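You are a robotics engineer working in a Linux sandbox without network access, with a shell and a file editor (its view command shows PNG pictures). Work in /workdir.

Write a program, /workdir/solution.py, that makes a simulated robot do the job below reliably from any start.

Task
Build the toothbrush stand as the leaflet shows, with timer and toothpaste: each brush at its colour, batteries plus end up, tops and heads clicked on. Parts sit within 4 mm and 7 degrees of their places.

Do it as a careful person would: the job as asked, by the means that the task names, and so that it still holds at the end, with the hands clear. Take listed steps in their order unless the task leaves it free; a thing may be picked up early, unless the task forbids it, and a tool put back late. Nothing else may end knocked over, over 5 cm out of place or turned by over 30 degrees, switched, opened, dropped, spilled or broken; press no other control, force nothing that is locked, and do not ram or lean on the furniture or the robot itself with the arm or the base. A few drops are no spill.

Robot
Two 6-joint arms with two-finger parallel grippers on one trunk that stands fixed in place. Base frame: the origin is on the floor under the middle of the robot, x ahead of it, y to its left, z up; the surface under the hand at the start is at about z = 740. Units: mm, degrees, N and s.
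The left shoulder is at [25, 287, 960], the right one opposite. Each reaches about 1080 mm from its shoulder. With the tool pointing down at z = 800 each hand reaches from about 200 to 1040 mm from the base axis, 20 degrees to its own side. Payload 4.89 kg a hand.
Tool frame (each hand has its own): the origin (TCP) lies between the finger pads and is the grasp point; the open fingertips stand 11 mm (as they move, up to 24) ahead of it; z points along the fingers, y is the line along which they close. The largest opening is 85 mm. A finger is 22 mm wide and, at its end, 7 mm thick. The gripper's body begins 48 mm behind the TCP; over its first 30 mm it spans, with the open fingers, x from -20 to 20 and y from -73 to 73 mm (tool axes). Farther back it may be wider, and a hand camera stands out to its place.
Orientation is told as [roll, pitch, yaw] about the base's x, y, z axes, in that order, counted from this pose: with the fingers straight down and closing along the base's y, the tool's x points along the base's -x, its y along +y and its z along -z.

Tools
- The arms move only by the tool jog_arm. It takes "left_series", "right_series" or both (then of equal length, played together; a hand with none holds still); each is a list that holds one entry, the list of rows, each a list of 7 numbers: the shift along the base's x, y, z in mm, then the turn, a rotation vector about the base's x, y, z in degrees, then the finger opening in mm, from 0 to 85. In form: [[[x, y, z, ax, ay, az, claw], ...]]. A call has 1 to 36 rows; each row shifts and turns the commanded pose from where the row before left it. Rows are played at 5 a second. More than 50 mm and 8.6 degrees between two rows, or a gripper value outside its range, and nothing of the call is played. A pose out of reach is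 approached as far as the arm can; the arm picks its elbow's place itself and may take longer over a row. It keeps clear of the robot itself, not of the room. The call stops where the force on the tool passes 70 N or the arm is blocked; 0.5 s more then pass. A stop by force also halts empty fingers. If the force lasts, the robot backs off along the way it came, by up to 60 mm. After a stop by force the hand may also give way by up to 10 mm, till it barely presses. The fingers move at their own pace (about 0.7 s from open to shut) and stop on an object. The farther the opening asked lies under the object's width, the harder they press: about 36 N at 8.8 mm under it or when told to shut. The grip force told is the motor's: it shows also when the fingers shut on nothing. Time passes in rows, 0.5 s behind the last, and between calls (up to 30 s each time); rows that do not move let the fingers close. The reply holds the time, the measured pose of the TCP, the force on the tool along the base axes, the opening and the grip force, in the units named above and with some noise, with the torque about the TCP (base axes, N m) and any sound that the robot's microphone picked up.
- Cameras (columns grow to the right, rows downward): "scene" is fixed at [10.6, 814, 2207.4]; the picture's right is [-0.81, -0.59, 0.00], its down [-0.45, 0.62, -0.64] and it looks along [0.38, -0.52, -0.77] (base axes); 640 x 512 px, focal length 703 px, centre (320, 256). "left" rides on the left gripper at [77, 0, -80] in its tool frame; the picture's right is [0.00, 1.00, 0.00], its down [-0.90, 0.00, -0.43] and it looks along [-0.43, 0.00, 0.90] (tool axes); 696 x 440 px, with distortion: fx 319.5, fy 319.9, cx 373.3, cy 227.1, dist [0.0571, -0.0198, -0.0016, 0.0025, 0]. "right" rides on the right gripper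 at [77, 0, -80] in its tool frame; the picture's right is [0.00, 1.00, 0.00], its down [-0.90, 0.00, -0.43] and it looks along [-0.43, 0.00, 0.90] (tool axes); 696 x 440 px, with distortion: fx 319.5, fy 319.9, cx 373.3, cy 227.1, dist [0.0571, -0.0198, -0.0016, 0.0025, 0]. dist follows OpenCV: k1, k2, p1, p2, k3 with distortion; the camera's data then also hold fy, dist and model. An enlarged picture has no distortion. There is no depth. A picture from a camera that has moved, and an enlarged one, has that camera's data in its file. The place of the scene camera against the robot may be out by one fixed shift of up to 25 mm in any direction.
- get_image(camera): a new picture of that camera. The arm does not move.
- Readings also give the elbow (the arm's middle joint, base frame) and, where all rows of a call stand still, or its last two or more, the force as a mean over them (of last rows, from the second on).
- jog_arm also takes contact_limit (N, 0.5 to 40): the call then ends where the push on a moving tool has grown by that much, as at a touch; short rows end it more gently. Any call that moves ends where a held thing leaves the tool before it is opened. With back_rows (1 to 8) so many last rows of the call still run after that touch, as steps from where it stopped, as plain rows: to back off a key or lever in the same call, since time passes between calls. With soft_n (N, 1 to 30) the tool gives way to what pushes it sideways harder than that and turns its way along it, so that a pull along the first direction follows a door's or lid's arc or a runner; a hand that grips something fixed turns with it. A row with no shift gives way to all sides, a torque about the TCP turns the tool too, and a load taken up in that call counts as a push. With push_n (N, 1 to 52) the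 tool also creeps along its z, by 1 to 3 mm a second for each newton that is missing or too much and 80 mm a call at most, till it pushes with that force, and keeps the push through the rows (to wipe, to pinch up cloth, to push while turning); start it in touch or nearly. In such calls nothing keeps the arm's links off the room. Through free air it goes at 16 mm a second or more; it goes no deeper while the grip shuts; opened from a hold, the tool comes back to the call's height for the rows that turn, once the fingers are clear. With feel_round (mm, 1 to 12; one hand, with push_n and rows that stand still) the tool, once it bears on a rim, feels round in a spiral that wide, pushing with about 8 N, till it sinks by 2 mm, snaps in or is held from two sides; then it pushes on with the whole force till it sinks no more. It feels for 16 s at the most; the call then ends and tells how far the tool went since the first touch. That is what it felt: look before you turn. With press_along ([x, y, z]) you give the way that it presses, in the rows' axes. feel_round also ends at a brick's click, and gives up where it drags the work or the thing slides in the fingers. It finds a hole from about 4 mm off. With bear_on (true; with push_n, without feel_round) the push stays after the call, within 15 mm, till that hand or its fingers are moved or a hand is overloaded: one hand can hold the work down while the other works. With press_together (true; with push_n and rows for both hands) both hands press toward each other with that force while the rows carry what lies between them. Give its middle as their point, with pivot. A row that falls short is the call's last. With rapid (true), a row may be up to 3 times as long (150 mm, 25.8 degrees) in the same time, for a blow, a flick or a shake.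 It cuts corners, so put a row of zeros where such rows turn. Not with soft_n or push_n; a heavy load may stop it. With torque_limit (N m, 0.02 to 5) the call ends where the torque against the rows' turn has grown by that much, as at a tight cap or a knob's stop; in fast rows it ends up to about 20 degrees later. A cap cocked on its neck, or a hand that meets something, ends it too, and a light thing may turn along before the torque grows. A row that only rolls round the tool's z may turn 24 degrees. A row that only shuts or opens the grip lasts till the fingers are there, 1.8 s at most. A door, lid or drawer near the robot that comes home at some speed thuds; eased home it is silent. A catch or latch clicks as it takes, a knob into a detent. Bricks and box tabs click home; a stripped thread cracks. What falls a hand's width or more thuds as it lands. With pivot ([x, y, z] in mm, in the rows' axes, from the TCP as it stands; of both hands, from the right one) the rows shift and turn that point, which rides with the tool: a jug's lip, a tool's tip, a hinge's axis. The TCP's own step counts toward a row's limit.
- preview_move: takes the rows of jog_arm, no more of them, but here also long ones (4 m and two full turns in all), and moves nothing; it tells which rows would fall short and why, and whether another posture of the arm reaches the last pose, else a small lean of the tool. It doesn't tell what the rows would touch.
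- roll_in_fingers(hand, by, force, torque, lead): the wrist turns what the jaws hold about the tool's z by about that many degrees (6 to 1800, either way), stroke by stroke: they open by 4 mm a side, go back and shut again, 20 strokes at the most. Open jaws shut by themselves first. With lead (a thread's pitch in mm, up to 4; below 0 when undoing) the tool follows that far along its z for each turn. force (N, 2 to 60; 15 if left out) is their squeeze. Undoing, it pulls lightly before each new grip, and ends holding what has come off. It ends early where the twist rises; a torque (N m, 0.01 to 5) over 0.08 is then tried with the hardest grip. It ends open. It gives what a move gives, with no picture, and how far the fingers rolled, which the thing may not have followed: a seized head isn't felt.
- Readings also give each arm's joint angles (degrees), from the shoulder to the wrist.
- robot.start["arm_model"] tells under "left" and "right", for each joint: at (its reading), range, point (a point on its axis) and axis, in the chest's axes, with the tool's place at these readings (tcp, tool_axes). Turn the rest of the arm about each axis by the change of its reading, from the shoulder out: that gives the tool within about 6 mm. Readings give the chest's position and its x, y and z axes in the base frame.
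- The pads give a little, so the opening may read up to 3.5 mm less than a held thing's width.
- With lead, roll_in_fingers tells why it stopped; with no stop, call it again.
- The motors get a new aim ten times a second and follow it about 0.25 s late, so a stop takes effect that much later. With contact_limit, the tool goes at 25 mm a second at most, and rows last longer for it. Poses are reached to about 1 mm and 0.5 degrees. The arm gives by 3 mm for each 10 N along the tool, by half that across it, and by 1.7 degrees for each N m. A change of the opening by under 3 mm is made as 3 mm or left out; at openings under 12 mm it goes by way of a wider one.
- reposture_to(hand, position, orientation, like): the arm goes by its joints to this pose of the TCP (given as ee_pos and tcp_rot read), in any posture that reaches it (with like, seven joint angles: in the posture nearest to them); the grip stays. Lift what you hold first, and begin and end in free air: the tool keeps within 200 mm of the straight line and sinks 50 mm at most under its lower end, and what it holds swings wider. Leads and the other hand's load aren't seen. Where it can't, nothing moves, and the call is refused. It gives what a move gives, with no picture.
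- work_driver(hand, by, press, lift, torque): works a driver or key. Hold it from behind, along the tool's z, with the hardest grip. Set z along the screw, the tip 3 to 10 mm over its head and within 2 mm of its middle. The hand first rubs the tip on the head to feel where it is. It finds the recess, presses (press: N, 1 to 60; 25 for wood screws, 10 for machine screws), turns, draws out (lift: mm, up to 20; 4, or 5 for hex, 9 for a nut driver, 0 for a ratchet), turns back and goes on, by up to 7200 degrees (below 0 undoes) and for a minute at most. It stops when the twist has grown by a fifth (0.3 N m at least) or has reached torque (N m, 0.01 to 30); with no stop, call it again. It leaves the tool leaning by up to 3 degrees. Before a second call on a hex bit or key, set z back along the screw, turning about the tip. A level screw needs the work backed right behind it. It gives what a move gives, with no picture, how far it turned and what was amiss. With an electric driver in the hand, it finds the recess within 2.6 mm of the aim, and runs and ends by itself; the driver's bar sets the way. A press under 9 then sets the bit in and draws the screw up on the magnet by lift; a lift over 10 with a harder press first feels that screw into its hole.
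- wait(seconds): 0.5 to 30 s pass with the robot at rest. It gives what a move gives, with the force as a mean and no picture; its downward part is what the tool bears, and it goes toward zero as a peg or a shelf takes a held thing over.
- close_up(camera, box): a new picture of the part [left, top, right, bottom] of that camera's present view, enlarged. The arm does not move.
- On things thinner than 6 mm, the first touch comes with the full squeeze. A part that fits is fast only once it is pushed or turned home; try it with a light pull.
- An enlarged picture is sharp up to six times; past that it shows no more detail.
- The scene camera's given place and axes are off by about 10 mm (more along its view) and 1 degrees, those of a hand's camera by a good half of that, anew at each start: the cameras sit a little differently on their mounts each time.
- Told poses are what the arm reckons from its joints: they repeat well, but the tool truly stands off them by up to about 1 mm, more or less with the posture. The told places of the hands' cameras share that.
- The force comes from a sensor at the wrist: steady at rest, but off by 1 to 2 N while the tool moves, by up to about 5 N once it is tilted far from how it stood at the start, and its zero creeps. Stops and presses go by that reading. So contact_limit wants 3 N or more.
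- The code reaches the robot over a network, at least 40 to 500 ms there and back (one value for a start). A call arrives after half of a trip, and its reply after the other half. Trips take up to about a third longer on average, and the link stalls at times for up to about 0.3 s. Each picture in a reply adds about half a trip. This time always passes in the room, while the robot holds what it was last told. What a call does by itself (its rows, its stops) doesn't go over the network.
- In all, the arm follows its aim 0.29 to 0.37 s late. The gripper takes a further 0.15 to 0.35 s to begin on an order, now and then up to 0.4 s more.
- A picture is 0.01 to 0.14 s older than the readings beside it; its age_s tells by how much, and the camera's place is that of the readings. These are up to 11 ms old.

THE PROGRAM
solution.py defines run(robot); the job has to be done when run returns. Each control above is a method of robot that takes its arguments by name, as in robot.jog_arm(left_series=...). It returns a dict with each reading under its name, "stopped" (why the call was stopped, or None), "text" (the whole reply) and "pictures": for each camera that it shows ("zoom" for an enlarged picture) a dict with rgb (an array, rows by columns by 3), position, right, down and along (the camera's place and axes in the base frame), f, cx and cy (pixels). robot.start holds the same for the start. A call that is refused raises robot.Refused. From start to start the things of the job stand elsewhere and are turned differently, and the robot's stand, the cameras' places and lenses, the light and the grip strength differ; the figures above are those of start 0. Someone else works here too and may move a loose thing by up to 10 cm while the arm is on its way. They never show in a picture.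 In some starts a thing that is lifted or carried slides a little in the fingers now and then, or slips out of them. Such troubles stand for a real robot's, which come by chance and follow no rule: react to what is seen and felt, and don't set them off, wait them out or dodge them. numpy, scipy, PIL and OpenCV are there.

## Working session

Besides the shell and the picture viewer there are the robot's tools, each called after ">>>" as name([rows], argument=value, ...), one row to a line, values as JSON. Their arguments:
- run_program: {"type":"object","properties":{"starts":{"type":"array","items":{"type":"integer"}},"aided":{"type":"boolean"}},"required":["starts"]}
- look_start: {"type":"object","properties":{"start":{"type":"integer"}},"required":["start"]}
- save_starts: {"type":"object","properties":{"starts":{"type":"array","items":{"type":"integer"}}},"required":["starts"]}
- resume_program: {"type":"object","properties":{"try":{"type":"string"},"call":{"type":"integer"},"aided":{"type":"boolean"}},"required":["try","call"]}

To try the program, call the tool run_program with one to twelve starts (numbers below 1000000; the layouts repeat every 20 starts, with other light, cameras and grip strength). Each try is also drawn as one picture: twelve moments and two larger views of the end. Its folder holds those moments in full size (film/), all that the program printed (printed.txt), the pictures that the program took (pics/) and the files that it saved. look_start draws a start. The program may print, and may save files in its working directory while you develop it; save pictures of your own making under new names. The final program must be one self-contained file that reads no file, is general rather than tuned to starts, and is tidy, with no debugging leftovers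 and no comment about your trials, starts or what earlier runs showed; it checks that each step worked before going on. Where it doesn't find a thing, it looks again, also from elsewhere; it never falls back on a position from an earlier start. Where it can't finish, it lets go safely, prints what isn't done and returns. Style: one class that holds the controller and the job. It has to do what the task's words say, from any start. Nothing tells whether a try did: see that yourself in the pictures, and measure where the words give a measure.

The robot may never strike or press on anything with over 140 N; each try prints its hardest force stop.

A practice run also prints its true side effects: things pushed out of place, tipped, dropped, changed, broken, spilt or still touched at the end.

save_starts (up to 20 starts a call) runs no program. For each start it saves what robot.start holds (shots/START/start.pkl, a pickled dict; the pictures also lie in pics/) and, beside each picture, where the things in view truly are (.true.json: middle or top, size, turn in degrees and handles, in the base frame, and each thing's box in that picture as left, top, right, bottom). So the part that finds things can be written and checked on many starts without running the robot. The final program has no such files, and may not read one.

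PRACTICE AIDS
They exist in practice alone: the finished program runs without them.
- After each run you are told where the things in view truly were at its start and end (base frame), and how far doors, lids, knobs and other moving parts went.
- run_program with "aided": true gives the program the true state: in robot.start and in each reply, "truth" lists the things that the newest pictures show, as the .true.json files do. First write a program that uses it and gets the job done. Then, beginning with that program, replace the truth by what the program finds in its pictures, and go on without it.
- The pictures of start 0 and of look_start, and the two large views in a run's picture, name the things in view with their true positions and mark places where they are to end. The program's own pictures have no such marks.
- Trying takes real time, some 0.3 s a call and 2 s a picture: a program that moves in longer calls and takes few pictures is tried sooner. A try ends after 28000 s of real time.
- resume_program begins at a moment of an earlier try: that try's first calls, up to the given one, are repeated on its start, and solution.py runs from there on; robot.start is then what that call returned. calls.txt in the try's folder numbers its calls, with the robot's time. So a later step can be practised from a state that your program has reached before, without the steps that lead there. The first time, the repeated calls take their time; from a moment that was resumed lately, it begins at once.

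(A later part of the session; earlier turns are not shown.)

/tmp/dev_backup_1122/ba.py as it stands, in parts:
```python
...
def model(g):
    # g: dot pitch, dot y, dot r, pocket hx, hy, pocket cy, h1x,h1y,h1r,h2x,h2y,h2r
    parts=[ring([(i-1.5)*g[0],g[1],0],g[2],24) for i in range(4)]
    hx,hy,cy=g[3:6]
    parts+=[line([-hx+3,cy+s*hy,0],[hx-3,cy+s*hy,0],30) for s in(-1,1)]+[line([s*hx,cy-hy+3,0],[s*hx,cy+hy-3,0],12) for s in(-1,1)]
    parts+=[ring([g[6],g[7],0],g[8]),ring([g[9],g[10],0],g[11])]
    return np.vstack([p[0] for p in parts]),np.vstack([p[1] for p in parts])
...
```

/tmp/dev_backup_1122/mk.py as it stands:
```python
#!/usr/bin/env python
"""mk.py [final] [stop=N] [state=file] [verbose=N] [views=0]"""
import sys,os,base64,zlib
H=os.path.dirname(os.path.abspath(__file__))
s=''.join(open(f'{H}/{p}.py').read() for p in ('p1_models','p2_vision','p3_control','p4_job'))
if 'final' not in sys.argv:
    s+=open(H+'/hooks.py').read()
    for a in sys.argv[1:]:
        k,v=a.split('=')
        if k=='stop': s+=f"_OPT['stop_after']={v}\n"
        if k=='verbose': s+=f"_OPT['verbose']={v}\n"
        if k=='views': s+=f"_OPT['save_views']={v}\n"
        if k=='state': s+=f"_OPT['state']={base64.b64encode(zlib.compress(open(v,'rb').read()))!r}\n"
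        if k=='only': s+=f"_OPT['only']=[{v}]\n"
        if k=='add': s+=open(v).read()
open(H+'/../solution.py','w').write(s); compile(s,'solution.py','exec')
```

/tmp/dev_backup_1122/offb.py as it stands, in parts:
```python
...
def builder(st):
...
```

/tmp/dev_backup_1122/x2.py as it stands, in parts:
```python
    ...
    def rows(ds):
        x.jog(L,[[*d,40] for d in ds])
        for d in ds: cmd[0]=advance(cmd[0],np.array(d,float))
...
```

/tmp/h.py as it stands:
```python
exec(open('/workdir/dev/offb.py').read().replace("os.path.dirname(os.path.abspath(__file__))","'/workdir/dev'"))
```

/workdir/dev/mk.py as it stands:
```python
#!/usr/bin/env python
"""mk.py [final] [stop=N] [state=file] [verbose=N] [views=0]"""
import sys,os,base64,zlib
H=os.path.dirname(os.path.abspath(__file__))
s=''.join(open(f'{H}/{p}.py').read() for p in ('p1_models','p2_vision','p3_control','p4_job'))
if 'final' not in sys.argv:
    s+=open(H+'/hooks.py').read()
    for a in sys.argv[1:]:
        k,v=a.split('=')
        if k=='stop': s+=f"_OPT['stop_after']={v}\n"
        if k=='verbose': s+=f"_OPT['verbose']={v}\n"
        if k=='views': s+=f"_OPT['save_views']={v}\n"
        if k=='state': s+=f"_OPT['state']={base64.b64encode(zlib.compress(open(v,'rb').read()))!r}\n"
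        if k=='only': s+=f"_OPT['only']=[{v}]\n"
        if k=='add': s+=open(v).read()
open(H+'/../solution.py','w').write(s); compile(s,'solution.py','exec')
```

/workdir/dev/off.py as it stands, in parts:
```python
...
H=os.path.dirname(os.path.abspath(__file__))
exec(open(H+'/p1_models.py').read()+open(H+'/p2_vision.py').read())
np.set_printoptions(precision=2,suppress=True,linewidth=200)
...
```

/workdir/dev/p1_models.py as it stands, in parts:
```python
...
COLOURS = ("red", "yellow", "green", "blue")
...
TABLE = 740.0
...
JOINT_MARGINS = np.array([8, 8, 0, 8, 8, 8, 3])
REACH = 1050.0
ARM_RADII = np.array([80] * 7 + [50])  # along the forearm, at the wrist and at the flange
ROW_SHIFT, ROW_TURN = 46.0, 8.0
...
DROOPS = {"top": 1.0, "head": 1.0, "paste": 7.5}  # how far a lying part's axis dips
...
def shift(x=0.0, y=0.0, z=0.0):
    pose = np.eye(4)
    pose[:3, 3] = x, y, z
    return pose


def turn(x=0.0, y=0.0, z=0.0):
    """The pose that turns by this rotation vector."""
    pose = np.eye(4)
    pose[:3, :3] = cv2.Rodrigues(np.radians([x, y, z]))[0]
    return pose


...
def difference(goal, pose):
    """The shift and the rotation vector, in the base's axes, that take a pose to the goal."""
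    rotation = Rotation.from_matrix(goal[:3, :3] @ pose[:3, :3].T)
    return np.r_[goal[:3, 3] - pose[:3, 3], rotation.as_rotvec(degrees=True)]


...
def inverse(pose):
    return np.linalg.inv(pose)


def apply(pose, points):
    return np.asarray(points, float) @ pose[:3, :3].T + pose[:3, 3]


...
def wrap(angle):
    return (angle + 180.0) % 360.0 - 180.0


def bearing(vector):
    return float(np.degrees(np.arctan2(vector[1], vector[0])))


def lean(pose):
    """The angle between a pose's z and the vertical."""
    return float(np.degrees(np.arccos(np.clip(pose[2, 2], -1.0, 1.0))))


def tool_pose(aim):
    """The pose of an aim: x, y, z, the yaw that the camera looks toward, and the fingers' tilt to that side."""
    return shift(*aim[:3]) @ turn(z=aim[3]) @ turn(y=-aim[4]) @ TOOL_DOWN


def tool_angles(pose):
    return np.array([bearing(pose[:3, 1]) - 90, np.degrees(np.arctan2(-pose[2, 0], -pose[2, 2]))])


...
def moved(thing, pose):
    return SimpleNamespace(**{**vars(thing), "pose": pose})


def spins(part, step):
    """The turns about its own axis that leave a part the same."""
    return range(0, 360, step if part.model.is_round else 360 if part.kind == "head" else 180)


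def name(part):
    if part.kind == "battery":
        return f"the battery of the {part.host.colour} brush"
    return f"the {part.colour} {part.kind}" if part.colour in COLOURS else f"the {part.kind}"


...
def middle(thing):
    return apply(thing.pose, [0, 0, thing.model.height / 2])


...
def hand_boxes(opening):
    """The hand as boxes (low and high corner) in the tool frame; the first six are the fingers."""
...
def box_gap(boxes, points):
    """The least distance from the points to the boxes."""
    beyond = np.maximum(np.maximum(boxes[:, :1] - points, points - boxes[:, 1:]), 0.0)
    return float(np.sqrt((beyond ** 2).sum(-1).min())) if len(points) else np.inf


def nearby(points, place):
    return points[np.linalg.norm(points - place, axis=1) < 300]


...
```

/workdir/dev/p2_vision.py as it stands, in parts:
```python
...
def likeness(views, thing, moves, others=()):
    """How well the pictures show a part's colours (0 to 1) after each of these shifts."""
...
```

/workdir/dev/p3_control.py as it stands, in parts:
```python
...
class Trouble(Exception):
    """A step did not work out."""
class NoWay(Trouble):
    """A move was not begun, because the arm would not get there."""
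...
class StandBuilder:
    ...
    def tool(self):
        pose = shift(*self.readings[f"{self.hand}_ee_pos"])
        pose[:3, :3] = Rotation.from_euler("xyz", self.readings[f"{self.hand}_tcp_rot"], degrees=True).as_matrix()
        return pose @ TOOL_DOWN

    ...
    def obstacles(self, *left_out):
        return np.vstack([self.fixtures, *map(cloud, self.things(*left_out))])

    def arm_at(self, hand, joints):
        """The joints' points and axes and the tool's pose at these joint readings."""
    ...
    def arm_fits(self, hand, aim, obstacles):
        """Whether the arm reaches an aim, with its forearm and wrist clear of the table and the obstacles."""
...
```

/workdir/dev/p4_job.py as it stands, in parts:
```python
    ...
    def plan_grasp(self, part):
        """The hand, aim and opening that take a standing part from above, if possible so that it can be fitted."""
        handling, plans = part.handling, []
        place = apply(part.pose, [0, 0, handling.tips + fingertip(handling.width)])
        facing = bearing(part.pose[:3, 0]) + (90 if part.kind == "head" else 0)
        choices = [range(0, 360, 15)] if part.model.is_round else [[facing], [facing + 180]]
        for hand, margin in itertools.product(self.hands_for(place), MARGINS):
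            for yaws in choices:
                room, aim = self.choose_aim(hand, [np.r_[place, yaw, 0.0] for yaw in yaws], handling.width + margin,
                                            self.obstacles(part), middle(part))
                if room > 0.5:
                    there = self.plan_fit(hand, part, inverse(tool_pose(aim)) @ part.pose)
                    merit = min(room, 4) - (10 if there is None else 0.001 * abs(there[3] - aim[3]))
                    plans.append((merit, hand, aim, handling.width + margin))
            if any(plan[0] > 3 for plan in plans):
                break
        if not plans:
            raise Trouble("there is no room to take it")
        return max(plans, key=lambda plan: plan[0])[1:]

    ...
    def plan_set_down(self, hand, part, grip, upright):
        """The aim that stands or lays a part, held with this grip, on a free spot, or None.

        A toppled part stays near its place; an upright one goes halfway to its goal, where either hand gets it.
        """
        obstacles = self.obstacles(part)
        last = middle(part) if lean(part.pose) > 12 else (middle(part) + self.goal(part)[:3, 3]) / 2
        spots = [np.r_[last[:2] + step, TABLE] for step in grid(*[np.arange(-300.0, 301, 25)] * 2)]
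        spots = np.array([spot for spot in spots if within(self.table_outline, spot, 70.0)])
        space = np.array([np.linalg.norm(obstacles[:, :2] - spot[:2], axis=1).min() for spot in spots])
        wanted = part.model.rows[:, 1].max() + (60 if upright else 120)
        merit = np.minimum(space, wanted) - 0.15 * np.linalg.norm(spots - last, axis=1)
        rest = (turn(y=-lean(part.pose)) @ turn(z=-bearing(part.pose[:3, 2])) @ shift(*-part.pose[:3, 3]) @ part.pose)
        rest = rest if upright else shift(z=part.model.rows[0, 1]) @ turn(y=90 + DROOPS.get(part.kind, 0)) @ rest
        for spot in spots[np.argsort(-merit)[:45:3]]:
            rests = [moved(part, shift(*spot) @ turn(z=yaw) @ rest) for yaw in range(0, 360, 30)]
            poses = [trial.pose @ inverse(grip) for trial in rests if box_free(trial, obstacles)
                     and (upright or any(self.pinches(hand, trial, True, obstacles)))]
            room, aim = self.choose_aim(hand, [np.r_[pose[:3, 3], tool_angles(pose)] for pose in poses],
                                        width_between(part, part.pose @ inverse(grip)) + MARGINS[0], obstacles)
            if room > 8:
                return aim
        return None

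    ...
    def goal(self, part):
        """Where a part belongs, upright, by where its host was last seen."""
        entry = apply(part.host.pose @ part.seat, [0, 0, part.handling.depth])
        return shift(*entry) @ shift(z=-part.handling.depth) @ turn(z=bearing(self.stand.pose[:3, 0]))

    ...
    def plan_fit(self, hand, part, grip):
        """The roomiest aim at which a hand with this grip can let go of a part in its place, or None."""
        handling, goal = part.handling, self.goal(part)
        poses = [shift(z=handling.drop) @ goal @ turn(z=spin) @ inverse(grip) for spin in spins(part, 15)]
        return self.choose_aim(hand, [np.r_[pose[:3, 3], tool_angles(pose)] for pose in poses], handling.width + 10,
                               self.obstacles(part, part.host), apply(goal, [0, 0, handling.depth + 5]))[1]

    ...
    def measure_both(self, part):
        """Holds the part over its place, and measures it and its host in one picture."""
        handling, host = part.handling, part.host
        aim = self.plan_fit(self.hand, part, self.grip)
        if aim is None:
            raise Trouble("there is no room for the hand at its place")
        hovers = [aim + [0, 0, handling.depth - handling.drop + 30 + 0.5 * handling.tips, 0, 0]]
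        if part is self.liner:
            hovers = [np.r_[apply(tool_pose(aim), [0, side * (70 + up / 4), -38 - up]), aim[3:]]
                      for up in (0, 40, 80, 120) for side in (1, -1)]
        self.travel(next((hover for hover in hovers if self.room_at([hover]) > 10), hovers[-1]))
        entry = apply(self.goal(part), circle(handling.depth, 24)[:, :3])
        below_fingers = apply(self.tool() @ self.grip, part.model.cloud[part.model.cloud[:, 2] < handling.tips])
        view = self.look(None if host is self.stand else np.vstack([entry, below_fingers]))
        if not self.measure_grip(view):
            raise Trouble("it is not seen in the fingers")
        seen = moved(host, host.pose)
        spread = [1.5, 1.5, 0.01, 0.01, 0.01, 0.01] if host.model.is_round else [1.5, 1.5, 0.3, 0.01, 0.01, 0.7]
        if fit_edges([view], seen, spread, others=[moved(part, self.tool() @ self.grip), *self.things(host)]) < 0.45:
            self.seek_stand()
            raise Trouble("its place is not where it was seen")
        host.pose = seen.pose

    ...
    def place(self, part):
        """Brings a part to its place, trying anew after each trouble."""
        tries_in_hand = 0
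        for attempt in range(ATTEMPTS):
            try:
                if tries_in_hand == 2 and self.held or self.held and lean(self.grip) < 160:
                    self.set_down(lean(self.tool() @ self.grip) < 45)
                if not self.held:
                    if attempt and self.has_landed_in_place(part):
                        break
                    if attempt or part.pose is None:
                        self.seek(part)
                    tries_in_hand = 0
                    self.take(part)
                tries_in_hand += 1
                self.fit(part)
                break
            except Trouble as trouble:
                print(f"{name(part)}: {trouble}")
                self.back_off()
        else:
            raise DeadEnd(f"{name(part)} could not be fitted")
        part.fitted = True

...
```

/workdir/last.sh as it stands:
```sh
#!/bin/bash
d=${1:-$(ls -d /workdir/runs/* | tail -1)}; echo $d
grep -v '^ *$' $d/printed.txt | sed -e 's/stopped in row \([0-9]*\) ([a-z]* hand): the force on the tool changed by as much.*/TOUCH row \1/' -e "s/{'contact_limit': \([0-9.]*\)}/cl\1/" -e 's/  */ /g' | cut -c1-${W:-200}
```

View /workdir/runs/028_start104/film.png

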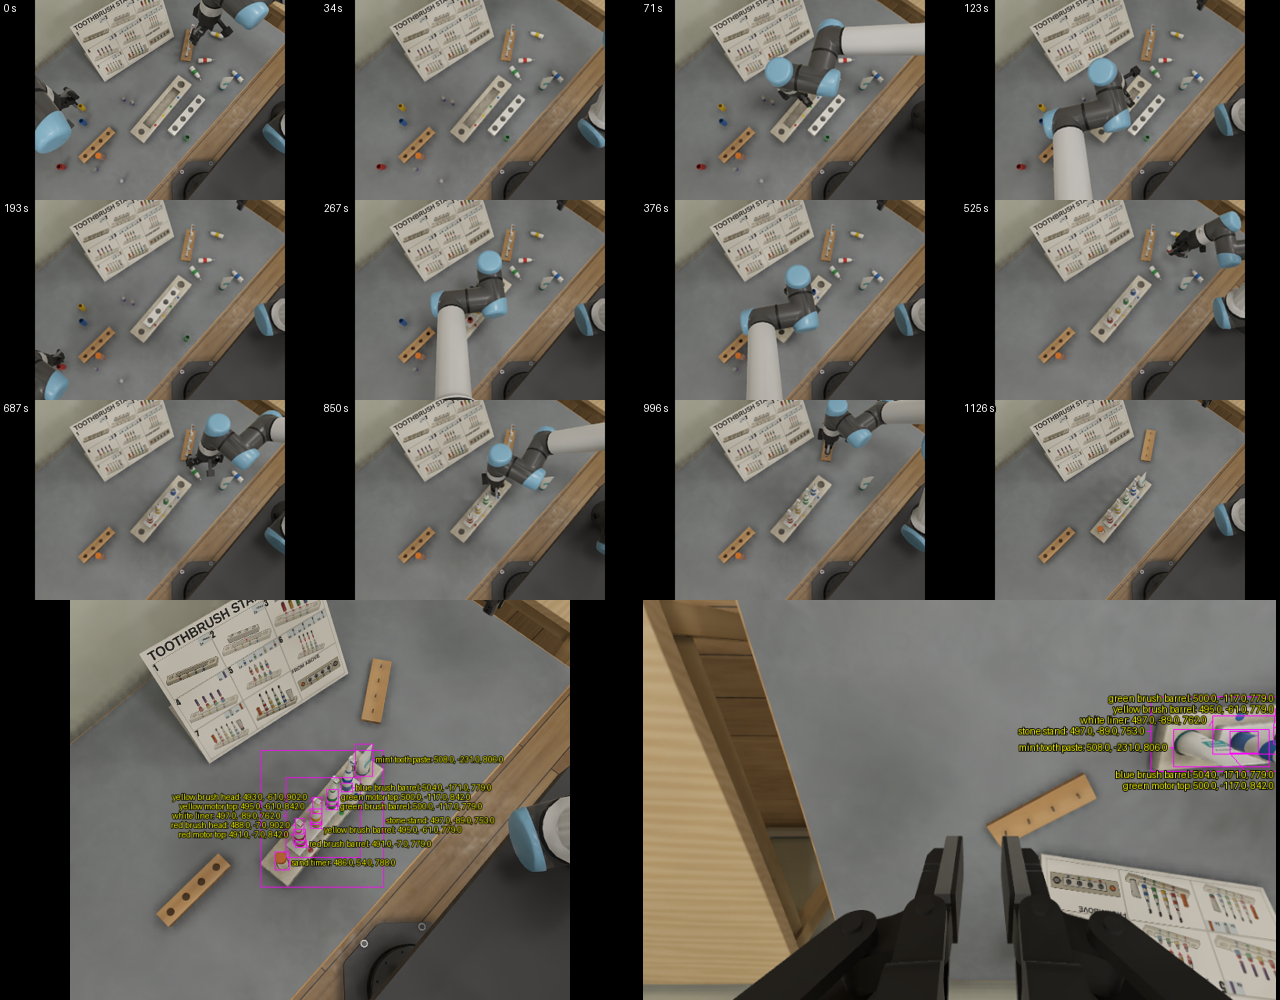

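```bash
cd /workdir; W=210 ./last.sh runs/028_start0 | sed -n '/== take liner/,/== take barrel/p' | head -40; ls runs/028_start19/state_* runs/028_start0/state_5*
```

```text
== take liner None call 51 t 94.1 wall 89
 f000_confirm_liner_None share 0.66 moved [ 0. 0.01 0. 0. -0. 0. ] at [ 524.53 -222.35 740. ] vs truth [-0.47 0.65 0. ] yaw 88.0/-92.0 tilt 0.0/0
 f001_grasp_liner_None share 0.92 moved [-0.04 -0.56 1.06 -0.04 -0.02 0.04] at [ 524.49 -222.91 741.06] vs truth [-0.51 0.1 1.06] yaw 88.1/-92.0 tilt 0.0/0
 #60 t128.1 r n4 d[ 0. 0. -18.6] cl8.0 -> [524.9, -222.6, 784.9] [0.2, 0.1, 88.2] F[-0.6, -0.3, 0.9] o56.3/0.1 
 #61 t130.4 r n1 d[0. 0. 0.] -> [525.0, -222.6, 784.0] [0.3, 0.1, 88.2] F[-0.6, 0.0, 1.6] o40.0/35.2 
 f002_measure_grip_liner_None share 0.93 moved [ 0.04 -1.01 0.87 -0.05 0.02 0.11] at [632.63 -80.48 784.97] vs truth [-0.36 -0.46 0.97] yaw 61.9/-118.0 tilt 0.1/0
 grip True [ 0.56 -0.26 43.13] axis [ 0.1 0.3 -57.3] x [-57.3 -0.06 -0.1 ] colour 0.00
 f003_measure_both_stand_None share 0.99 moved [-0.15 -0.44 0.5 -0. -0. -0. ] at [ 694.52 -112.9 740.53] vs truth [-0.48 0.1 0.53] yaw 61.6/62.0 tilt 0.0/0
 #67 t143.4 r n17 d[ 0. 0. -27.89] cl8.0 -> [694.4, -112.0, 793.5] [0.4, 0.0, 61.6] F[0.3, 0.3, 0.8] o40.0/35.1 TOUCH row 17
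 #68 t145.4 r n14 d[ 0. 0. -13.84] cl12.0 -> [694.3, -112.0, 793.4] [0.3, -0.1, 61.6] F[-0.6, -1.0, 2.0] o40.0/35.6 TOUCH row 7
the liner: it did not go in
 f004_measure_grip_liner_None share 0.65 moved [-0.83 -2.32 -1.26 -1.38 0.74 0.46] at [632.6 -82.1 783.11] vs truth [-0.27 -2.68 3.1 ] yaw 61.9/-119.0 tilt 1.6/0
 grip True [ 0.77 -0.28 46.47] axis [ 0.1 0.3 -57.3] x [-57.3 0.03 -0.1 ] colour 0.00
 f005_measure_both_stand_None share 1.00 moved [-0.04 0.03 0.26 -0. -0. -0.06] at [ 694.48 -112.87 740.79] vs truth [-0.52 0.13 0.79] yaw 61.5/62.0 tilt 0.0/0
 #75 t159.4 r n17 d[ 0. 0. -28.07] cl8.0 -> [694.6, -111.9, 793.3] [0.2, -0.1, 61.6] F[0.0, 0.0, 0.6] o40.0/35.7 TOUCH row 17
 INSERT liner None left 0.0 False
 #76 t160.8 r n1 d[0. 0. 0.] -> [694.7, -111.8, 793.3] [0.4, 0.3, 61.6] F[0.4, -0.3, 0.7] o50.6/0.2 
 f006_is_in_place_liner_None share 0.88 moved [ 0.19 0.39 0. 0. -0. 0.17] at [ 694.67 -112.48 746.79] vs truth [-0.33 -0.48 0.79] yaw 61.7/-118.0 tilt 0.0/0
== take barrel red call 79 t 163.2 wall 141
runs/028_start0/state_501.pkl
runs/028_start0/state_51.pkl
runs/028_start0/state_528.pkl
runs/028_start0/state_554.pkl
runs/028_start0/state_573.pkl
runs/028_start19/state_111.pkl
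runs/028_start19/state_129.pkl
runs/028_start19/state_149.pkl
runs/028_start19/state_172.pkl
runs/028_start19/state_193.pkl
runs/028_start19/state_214.pkl
runs/028_start19/state_235.pkl
runs/028_start19/state_259.pkl
runs/028_start19/state_300.pkl
runs/028_start19/state_341.pkl
runs/028_start19/state_401.pkl
runs/028_start19/state_442.pkl
runs/028_start19/state_478.pkl
runs/028_start19/state_497.pkl
runs/028_start19/state_529.pkl
runs/028_start19/state_561.pkl
runs/028_start19/state_57.pkl
runs/028_start19/state_582.pkl
runs/028_start19/state_602.pkl
runs/028_start19/state_623.pkl
runs/028_start19/state_642.pkl
runs/028_start19/state_76.pkl
runs/028_start19/state_93.pkl
```

```bash
cd /workdir; cat > /tmp/t6.py <<'EOF'
exec(open('/tmp/h.py').read())
def why(self, hand, aim, obstacles):
    joints = np.array(self.arms[hand]["at"], float)
    home = self.arm_at(hand, joints)[2]
    start = np.r_[home[:3, 3], tool_angles(home)]
    for share in (0.2, 0.4, 0.6, 0.8, 1, 1, 1, 1):
        points, axes, pose = self.arm_at(hand, joints)
        miss = difference(tool_pose(start + share * (aim - start)), pose)
        slopes = np.c_[np.radians(np.cross(axes, pose[:3, 3] - points)), axes].T
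        joints += np.clip(np.linalg.lstsq(slopes, miss, rcond=1e-4)[0], -60, 60)
    spots = np.vstack([np.linspace(points[3], points[4], 6), points[5:]])
    gaps = np.linalg.norm(obstacles - spots[:, None], axis=-1).min(1, initial=np.inf)
    return 'miss %.1f'%np.abs(miss).max(), joints.round(0), (np.minimum(gaps, spots[:, 2] - TABLE)-ARM_RADII).min().round(0)
if __name__=='__main__':
  b=builder('/workdir/runs/028_start19/state_149.pkl')
  print(b.arms['left']['range'], b.arms['left']['at'], np.array(b.arms['left']['point']), b.arms['left']['tcp'])
  for st,i in (('028_start19/state_149',5),('028_start19/state_442',13),('028_start19/state_497',14)):
    b=builder('/workdir/runs/'+st+'.pkl'); p=b.parts[i]
    hand,aim,op=b.plan_grasp(p); print(st,hand,aim,op)
    for flip in (0,180):
      a=aim+[0,0,0,flip,0]; grip=inverse(tool_pose(a))@p.pose
      print(' take',a,why(b,hand,np.r_[a[:3],wrap(a[3]),0],b.obstacles(p)))
      g=b.goal(p); obs=b.obstacles(p,p.host)
      for spin in list(spins(p,60)):
        pose=shift(z=p.handling.drop)@g@turn(z=spin)@inverse(grip); A=np.r_[pose[:3,3],tool_angles(pose)]; A[3]=wrap(A[3])
        room=box_gap(hand_boxes(p.handling.width+10),apply(inverse(pose),nearby(obs,A[:3])))
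        print('  ',A,'room %.1f'%room,why(b,hand,A,obs),why(b,hand,np.r_[A[:2],max(A[2]+40,940),A[3:]],obs))
EOF
python /tmp/t6.py
```

```text
[[-170.0, 170.0], [-95.0, 112.0], [0.0, 0.0], [2.0, 164.0], [-66.0, 273.0], [-170.0, 170.0], [-175.0, 175.0]] [24.49, 16.65, 0.0, 82.38, 99.07, 90.01, 24.49] [[ 60.  420.    0. ]
 [  2.8 294.4   0. ]
 [  2.8 294.4   0. ]
 [167.9 363.2 407.2]
 [520.3 202.7 345.6]
 [467.6  87.1 345.6]
 [558.7  45.7 245.7]] [558.8, 45.7, 103.7]
028_start19/state_149 left [700.32 341.33 796.54   0.     0.  ] 30.2
 take [700.32 341.33 796.54   0.     0.  ] ('miss 0.0', array([ -5.,  35.,   0.,  98., 133.,  90.,  -5.]), np.float64(146.0))
   [ 682.01 -230.81  834.3    92.87    0.  ] room 31.5 ('miss 0.0', array([ 38.,  70.,  -0.,  24.,  94.,  90., 131.]), np.float64(124.0)) ('miss 4.2', array([ 38.,  72.,   0.,   5.,  77.,  90., 131.]), np.float64(195.0))
   [ 682.01 -230.81  834.3   152.87    0.  ] room 21.3 ('miss 0.0', array([ 38.,  70.,  -0.,  24.,  94.,  90., 191.]), np.float64(124.0)) ('miss 4.2', array([ 38.,  72.,  -0.,   5.,  77.,  90., 191.]), np.float64(195.0))
   [ 682.01 -230.81  834.3  -147.13    0.  ] room 22.1 ('miss 0.0', array([  38.,   70.,   -0.,   24.,   94.,   90., -109.]), np.float64(124.0)) ('miss 4.2', array([  38.,   72.,    0.,    5.,   77.,   90., -109.]), np.float64(195.0))
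   [ 682.01 -230.81  834.3   -87.13    0.  ] room 31.5 ('miss 0.0', array([ 38.,  70.,   0.,  24.,  94.,  90., -49.]), np.float64(124.0)) ('miss 4.2', array([ 38.,  72.,   0.,   5.,  77.,  90., -49.]), np.float64(195.0))
   [ 682.01 -230.81  834.3   -27.13    0.  ] room 21.3 ('miss 0.0', array([38., 70., -0., 24., 94., 90., 11.]), np.float64(124.0)) ('miss 4.2', array([38., 72., -0.,  5., 77., 90., 11.]), np.float64(195.0))
   [ 682.01 -230.81  834.3    32.87    0.  ] room 22.1 ('miss 0.0', array([38., 70.,  0., 24., 94., 90., 71.]), np.float64(124.0)) ('miss 4.2', array([38., 72., -0.,  5., 77., 90., 71.]), np.float64(195.0))
 take [700.32 341.33 796.54 180.     0.  ] ('miss 0.0', array([  -5.,   35.,    0.,   98.,  133.,   90., -185.]), np.float64(146.0))
   [ 682.01 -230.81  834.3   -87.13   -0.  ] room 31.5 ('miss 0.0', array([ 38.,  70.,   0.,  24.,  94.,  90., -49.]), np.float64(124.0)) ('miss 4.2', array([ 38.,  72.,   0.,   5.,  77.,  90., -49.]), np.float64(195.0))
   [ 682.01 -230.81  834.3   -27.13   -0.  ] room 21.3 ('miss 0.0', array([38., 70.,  0., 24., 94., 90., 11.]), np.float64(124.0)) ('miss 4.2', array([38., 72., -0.,  5., 77., 90., 11.]), np.float64(195.0))
   [ 682.01 -230.81  834.3    32.87   -0.  ] room 22.1 ('miss 0.0', array([38., 70., -0., 24., 94., 90., 71.]), np.float64(124.0)) ('miss 4.2', array([38., 72.,  0.,  5., 77., 90., 71.]), np.float64(195.0))
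   [ 682.01 -230.81  834.3    92.87   -0.  ] room 31.5 ('miss 0.0', array([ 38.,  70.,  -0.,  24.,  94.,  90., 131.]), np.float64(124.0)) ('miss 4.2', array([ 38.,  72.,  -0.,   5.,  77.,  90., 131.]), np.float64(195.0))
   [ 682.01 -230.81  834.3   152.87   -0.  ] room 21.3 ('miss 0.0', array([ 38.,  70.,  -0.,  24.,  94.,  90., 191.]), np.float64(124.0)) ('miss 4.2', array([ 38.,  72.,  -0.,   5.,  77.,  90., 191.]), np.float64(195.0))
   [ 682.01 -230.81  834.3  -147.13   -0.  ] room 22.1 ('miss 0.0', array([  38.,   70.,   -0.,   24.,   94.,   90., -109.]), np.float64(124.0)) ('miss 4.2', array([  38.,   72.,   -0.,    5.,   77.,   90., -109.]), np.float64(195.0))
028_start19/state_442 right [ 751.72 -555.2   824.54 -190.44    0.  ] 26.5
 take [ 751.72 -555.2   824.54 -190.44    0.  ] ('miss 0.0', array([ -22.,   39.,    0.,   85.,  125.,   90., -192.]), np.float64(97.0))
   [ 682.98 -231.23  937.8     2.87    0.  ] room 47.6 ('miss 0.0', array([  5.,  25.,  -0.,  90., 115.,  90.,   2.]), np.float64(154.0)) ('miss 0.0', array([  5.,  23.,  -0.,  86., 109.,  90.,   2.]), np.float64(193.0))
 take [ 751.72 -555.2   824.54  -10.44    0.  ] ('miss 0.0', array([-22.,  39.,   0.,  85., 125.,  90., -12.]), np.float64(97.0))
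   [ 682.98 -231.23  937.8  -177.13   -0.  ] room 47.6 ('miss 0.0', array([  5.,  25.,   0.,  90., 115.,  90., 182.]), np.float64(154.0)) ('miss 0.0', array([  5.,  23.,   0.,  86., 109.,  90., 182.]), np.float64(193.0))
028_start19/state_497 right [ 761.84 -512.51  824.54  -11.54    0.  ] 26.5
 take [ 761.84 -512.51  824.54  -11.54    0.  ] ('miss 0.0', array([-18.,  40.,   0.,  85., 124.,  90.,  -7.]), np.float64(97.0))
   [ 680.26 -176.    937.98 -177.13   -0.  ] room 15.5 ('miss 0.0', array([ 10.,  27.,   0.,  87., 114.,  90., 187.]), np.float64(100.0)) ('miss 0.0', array([ 10.,  25.,  -0.,  83., 109.,  90., 187.]), np.float64(138.0))
 take [ 761.84 -512.51  824.54  168.46    0.  ] ('miss 0.0', array([ -18.,   40.,   -0.,   85.,  124.,   90., -187.]), np.float64(97.0))
   [ 680.26 -176.    937.98    2.87    0.  ] room 15.5 ('miss 0.0', array([ 10.,  27.,  -0.,  87., 114.,  90.,   7.]), np.float64(100.0)) ('miss 0.0', array([ 10.,  25.,  -0.,  83., 109.,  90.,   7.]), np.float64(138.0))
```

```bash
cd /workdir/dev; python - <<'EOF'
def sub(f,a,b,n=1):
    s=open(f).read(); assert s.count(a)==n,(f,a,s.count(a)); open(f,'w').write(s.replace(a,b))
sub('p4_job.py','''                    there = self.plan_fit(hand, part, inverse(tool_pose(aim)) @ part.pose)
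                    merit = min(room, 4) - (10 if there is None else 0.001 * abs(there[3] - aim[3]))
                    plans.append((merit, hand, aim, handling.width + margin))
            if any(plan[0] > 3 for plan in plans):
                break
''','''                    merit, there = min(room, 4), self.plan_fit(hand, part, inverse(tool_pose(aim)) @ part.pose)
                    if there is not None:
                        high = all(self.arm_fits(hand, np.r_[end[:2], CRUISE, end[3:]], obstacles) for end in (aim, there))
                        merit += 6 + 2 * high - 0.001 * abs(there[3] - aim[3])
                    plans.append((merit, hand, aim, handling.width + margin))
            if any(plan[0] > 11 for plan in plans):
                break
''')
sub('p4_job.py','''        handling, plans = part.handling, []
''','''        handling, obstacles, plans = part.handling, self.obstacles(part), []
''')
sub('p4_job.py','''                                            self.obstacles(part), middle(part))
''','''                                            obstacles, middle(part))
''')
sub('p1_models.py','REACH = 1050.0','REACH = 1050.0\nCRUISE = TABLE + 310  # the height at which a hand carries any part over the finished brushes')
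sub('p4_job.py','''            raise Trouble("there is no room for the hand at its place")''','''            raise NoWay("the hand cannot get to its place with this grip")''')
sub('p4_job.py','''        A toppled part stays near its place; an upright one goes halfway to its goal, where either hand gets it.
        """
        obstacles = self.obstacles(part)
        last = middle(part) if lean(part.pose) > 12 else (middle(part) + self.goal(part)[:3, 3]) / 2
''','''        A toppled part stays near its place. An upright one is put where any hand and grip can go on with it:
        halfway to its goal and turned across it.
        """
        obstacles, last, yaws = self.obstacles(part), middle(part), np.arange(0, 360, 30)
        if lean(part.pose) < 12:
            last = (last + self.goal(part)[:3, 3]) / 2
            yaws = np.array([-120, -90, -60, 60, 90, 120]) + bearing(self.stand.pose[:3, 0])
''')
EOF
grep -n "def plan_set_down" -A32 p4_job.py
```

```text
206:    def plan_set_down(self, hand, part, grip, upright):
207-        """The aim that stands or lays a part, held with this grip, on a free spot, or None.
208-
209-        A toppled part stays near its place. An upright one is put where any hand and grip can go on with it:
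210-        halfway to its goal and turned across it.
211-        """
212-        obstacles, last, yaws = self.obstacles(part), middle(part), np.arange(0, 360, 30)
213-        if lean(part.pose) < 12:
214-            last = (last + self.goal(part)[:3, 3]) / 2
215-            yaws = np.array([-120, -90, -60, 60, 90, 120]) + bearing(self.stand.pose[:3, 0])
216-        spots = [np.r_[last[:2] + step, TABLE] for step in grid(*[np.arange(-300.0, 301, 25)] * 2)]
217-        spots = np.array([spot for spot in spots if within(self.table_outline, spot, 70.0)])
218-        space = np.array([np.linalg.norm(obstacles[:, :2] - spot[:2], axis=1).min() for spot in spots])
219-        wanted = part.model.rows[:, 1].max() + (60 if upright else 120)
220-        merit = np.minimum(space, wanted) - 0.15 * np.linalg.norm(spots - last, axis=1)
221-        rest = (turn(y=-lean(part.pose)) @ turn(z=-bearing(part.pose[:3, 2])) @ shift(*-part.pose[:3, 3]) @ part.pose)
222-        rest = rest if upright else shift(z=part.model.rows[0, 1]) @ turn(y=90 + DROOPS.get(part.kind, 0)) @ rest
223-        for spot in spots[np.argsort(-merit)[:45:3]]:
224-            rests = [moved(part, shift(*spot) @ turn(z=yaw) @ rest) for yaw in range(0, 360, 30)]
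225-            poses = [trial.pose @ inverse(grip) for trial in rests if box_free(trial, obstacles)
226-                     and (upright or any(self.pinches(hand, trial, True, obstacles)))]
227-            room, aim = self.choose_aim(hand, [np.r_[pose[:3, 3], tool_angles(pose)] for pose in poses],
228-                                        width_between(part, part.pose @ inverse(grip)) + MARGINS[0], obstacles)
229-            if room > 8:
230-                return aim
231-        return None
232-
233-    def set_down(self, upright):
234-        """Stands or lays the held part on a free spot of the table and lets go."""
235-        part = self.held
236-        part.pose = self.tool() @ self.grip
237-        aim = self.plan_set_down(self.hand, part, self.grip, upright)
238-        if aim is None:
```

```bash
cd /workdir/dev; python - <<'EOF'
def sub(f,a,b,n=1):
    s=open(f).read(); assert s.count(a)==n,(f,a,s.count(a)); open(f,'w').write(s.replace(a,b))
sub('p4_job.py','''        obstacles, last, yaws = self.obstacles(part), middle(part), np.arange(0, 360, 30)
        if lean(part.pose) < 12:
            last = (last + self.goal(part)[:3, 3]) / 2
            yaws = np.array([-120, -90, -60, 60, 90, 120]) + bearing(self.stand.pose[:3, 0])
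''','''        obstacles, last, yaws = self.obstacles(part), middle(part), np.arange(0, 360, 30)
        rest = turn(y=-lean(part.pose)) @ turn(z=-bearing(part.pose[:3, 2])) @ shift(*-part.pose[:3, 3]) @ part.pose
        if not upright:
            rest = shift(z=part.model.rows[0, 1]) @ turn(y=90 + DROOPS.get(part.kind, 0)) @ rest
        elif lean(part.pose) < 12:
            last = (last + self.goal(part)[:3, 3]) / 2
            yaws = np.array([-120, -90, -60, 60, 90, 120]) + bearing(self.stand.pose[:3, 0]) - bearing(rest[:3, 0])
''')
sub('p4_job.py','''        rest = (turn(y=-lean(part.pose)) @ turn(z=-bearing(part.pose[:3, 2])) @ shift(*-part.pose[:3, 3]) @ part.pose)
        rest = rest if upright else shift(z=part.model.rows[0, 1]) @ turn(y=90 + DROOPS.get(part.kind, 0)) @ rest
''','')
sub('p4_job.py','@ rest) for yaw in range(0, 360, 30)]','@ rest) for yaw in yaws]')
sub('p4_job.py','''                if tries_in_hand == 2 and self.held or self.held and lean(self.grip) < 160:
''','''                if self.held and (tries_in_hand >= 2 or lean(self.grip) < 160):
''')
sub('p4_job.py','''                print(f"{name(part)}: {trouble}")
''','''                print(f"{name(part)}: {trouble}")
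                tries_in_hand += isinstance(trouble, NoWay)
''')
EOF
cat > /tmp/t7.py <<'EOF'
exec(open('/tmp/h.py').read())
for st,i in (('028_start19/state_149',5),('028_start19/state_442',13),('028_start19/state_497',14),('028_start0/state_501',17)):
    b=builder('/workdir/runs/'+st+'.pkl'); p=b.parts[i]
    for k in range(2):
        t=time.time(); hand,aim,op=b.plan_grasp(p); grip=inverse(tool_pose(aim))@p.pose; there=b.plan_fit(hand,p,grip)
        print(st,hand,aim,there,'%.1fs'%(time.time()-t))
        a=b.plan_set_down(hand,p,grip,True); p.pose=tool_pose(a)@grip; print('   set down',a,p.pose[:3,3],bearing(p.pose[:3,0]))
EOF
python /tmp/t7.py; for d in ../runs/028_*; do grep -h '^  grip' $d/printed.txt | awk '{printf "%s ", $NF}'; echo; done
```

```text
028_start19/state_149 left [700.32 341.33 796.54   0.     0.  ] None 1.1s
   set down [791.17   5.26 796.54   2.87   0.  ] [791.17   5.26 740.  ] 2.8719648623079395
028_start19/state_149 right [791.17   5.26 796.54   0.     0.  ] [ 682.01 -230.81  834.3    -0.      0.  ] 0.8s
   set down [ 786.59 -112.78  796.54   -0.      0.  ] [ 786.59 -112.78  740.  ] 2.8719648622986123
028_start19/state_442 right [ 751.72 -555.2   824.54 -190.44    0.  ] [ 682.98 -231.23  937.8     2.87    0.  ] 0.1s
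   set down [ 692.35 -393.22  812.54  -57.13    0.  ] [ 692.35 -393.22  740.  ] 32.87196486230795
028_start19/state_442 right [ 692.35 -393.22  812.54  -57.13    0.  ] [ 682.98 -231.23  937.8     2.87   -0.  ] 0.1s
   set down [ 687.66 -387.22  812.54  -57.13   -0.  ] [ 687.66 -387.22  740.  ] 32.87196486230795
028_start19/state_497 right [ 761.84 -512.51  824.54  -11.54    0.  ] None 0.1s
   set down [ 671.05 -394.25  812.54  -57.13   -0.  ] [ 671.05 -394.25  740.  ] -147.12803513769205
028_start19/state_497 right [ 671.05 -394.25  812.54  122.87    0.  ] [ 680.26 -176.    937.98    2.87   -0.  ] 0.1s
   set down [ 575.65 -285.13  812.54  -57.13   -0.  ] [ 575.65 -285.13  740.  ] 32.87196486230795
028_start0/state_501 right [583.62 206.25 824.2    0.     0.  ] [ 626.32 -238.58  830.99   91.51    0.  ] 0.3s
   set down [604.97 -16.17 824.2    1.51   0.  ] [604.97 -16.17 740.  ] 1.5341284498826016
028_start0/state_501 right [604.97 -16.17 824.2    0.     0.  ] [ 626.32 -238.58  830.99   90.     -0.  ] 0.5s
   set down [ 565.65 -102.37  824.2    -0.     -0.  ] [ 565.65 -102.37  740.  ] 1.5341284498473275
0.00 0.00 0.90 0.82 0.81 0.81 0.91 0.90 0.92 0.90 0.06 1.00 0.08 1.00 0.06 1.00 0.05 1.00 0.92 0.93 0.87 0.88 0.89 0.94 0.92 0.11 
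0.00 0.71 0.71 0.79 0.83 0.64 0.81 0.83 0.79 0.05 1.00 0.13 1.00 0.88 1.00 0.08 1.00 0.88 0.87 0.86 0.84 0.92 0.17 
0.00 0.83 0.79 0.80 0.79 0.95 0.86 0.52 0.89 0.82 0.87 1.00 0.26 1.00 0.16 1.00 0.05 1.00 0.83 0.53 0.80 0.79 0.85 0.85 0.82 0.84 0.20 
0.00 0.83 0.82 0.68 0.78 0.60 0.67 0.41 0.75 1.00 0.06 1.00 0.07 0.98 0.18 0.98 0.91 0.93 0.91 0.92 0.97 0.17 
```

```bash
cd /workdir/dev; python - <<'EOF'
def sub(f,a,b,n=1):
    s=open(f).read(); assert s.count(a)==n,(f,a,s.count(a)); open(f,'w').write(s.replace(a,b))
sub('p4_job.py','''            raise Trouble("it is not seen in the fingers")
''','''            raise Trouble("it is not seen in the fingers")
        if part.colour in COLOURS and likeness([view], moved(part, self.tool() @ self.grip), np.zeros((1, 3)))[0] < 0.2:
            raise Trouble("the part in the fingers has another colour")
''')
EOF
python mk.py views=0 && echo ok; free -m
```

```text
ok
               total        used        free      shared  buff/cache   available
Mem:            3984         353        3390          13         472        3630
Swap:              0           0           0
```

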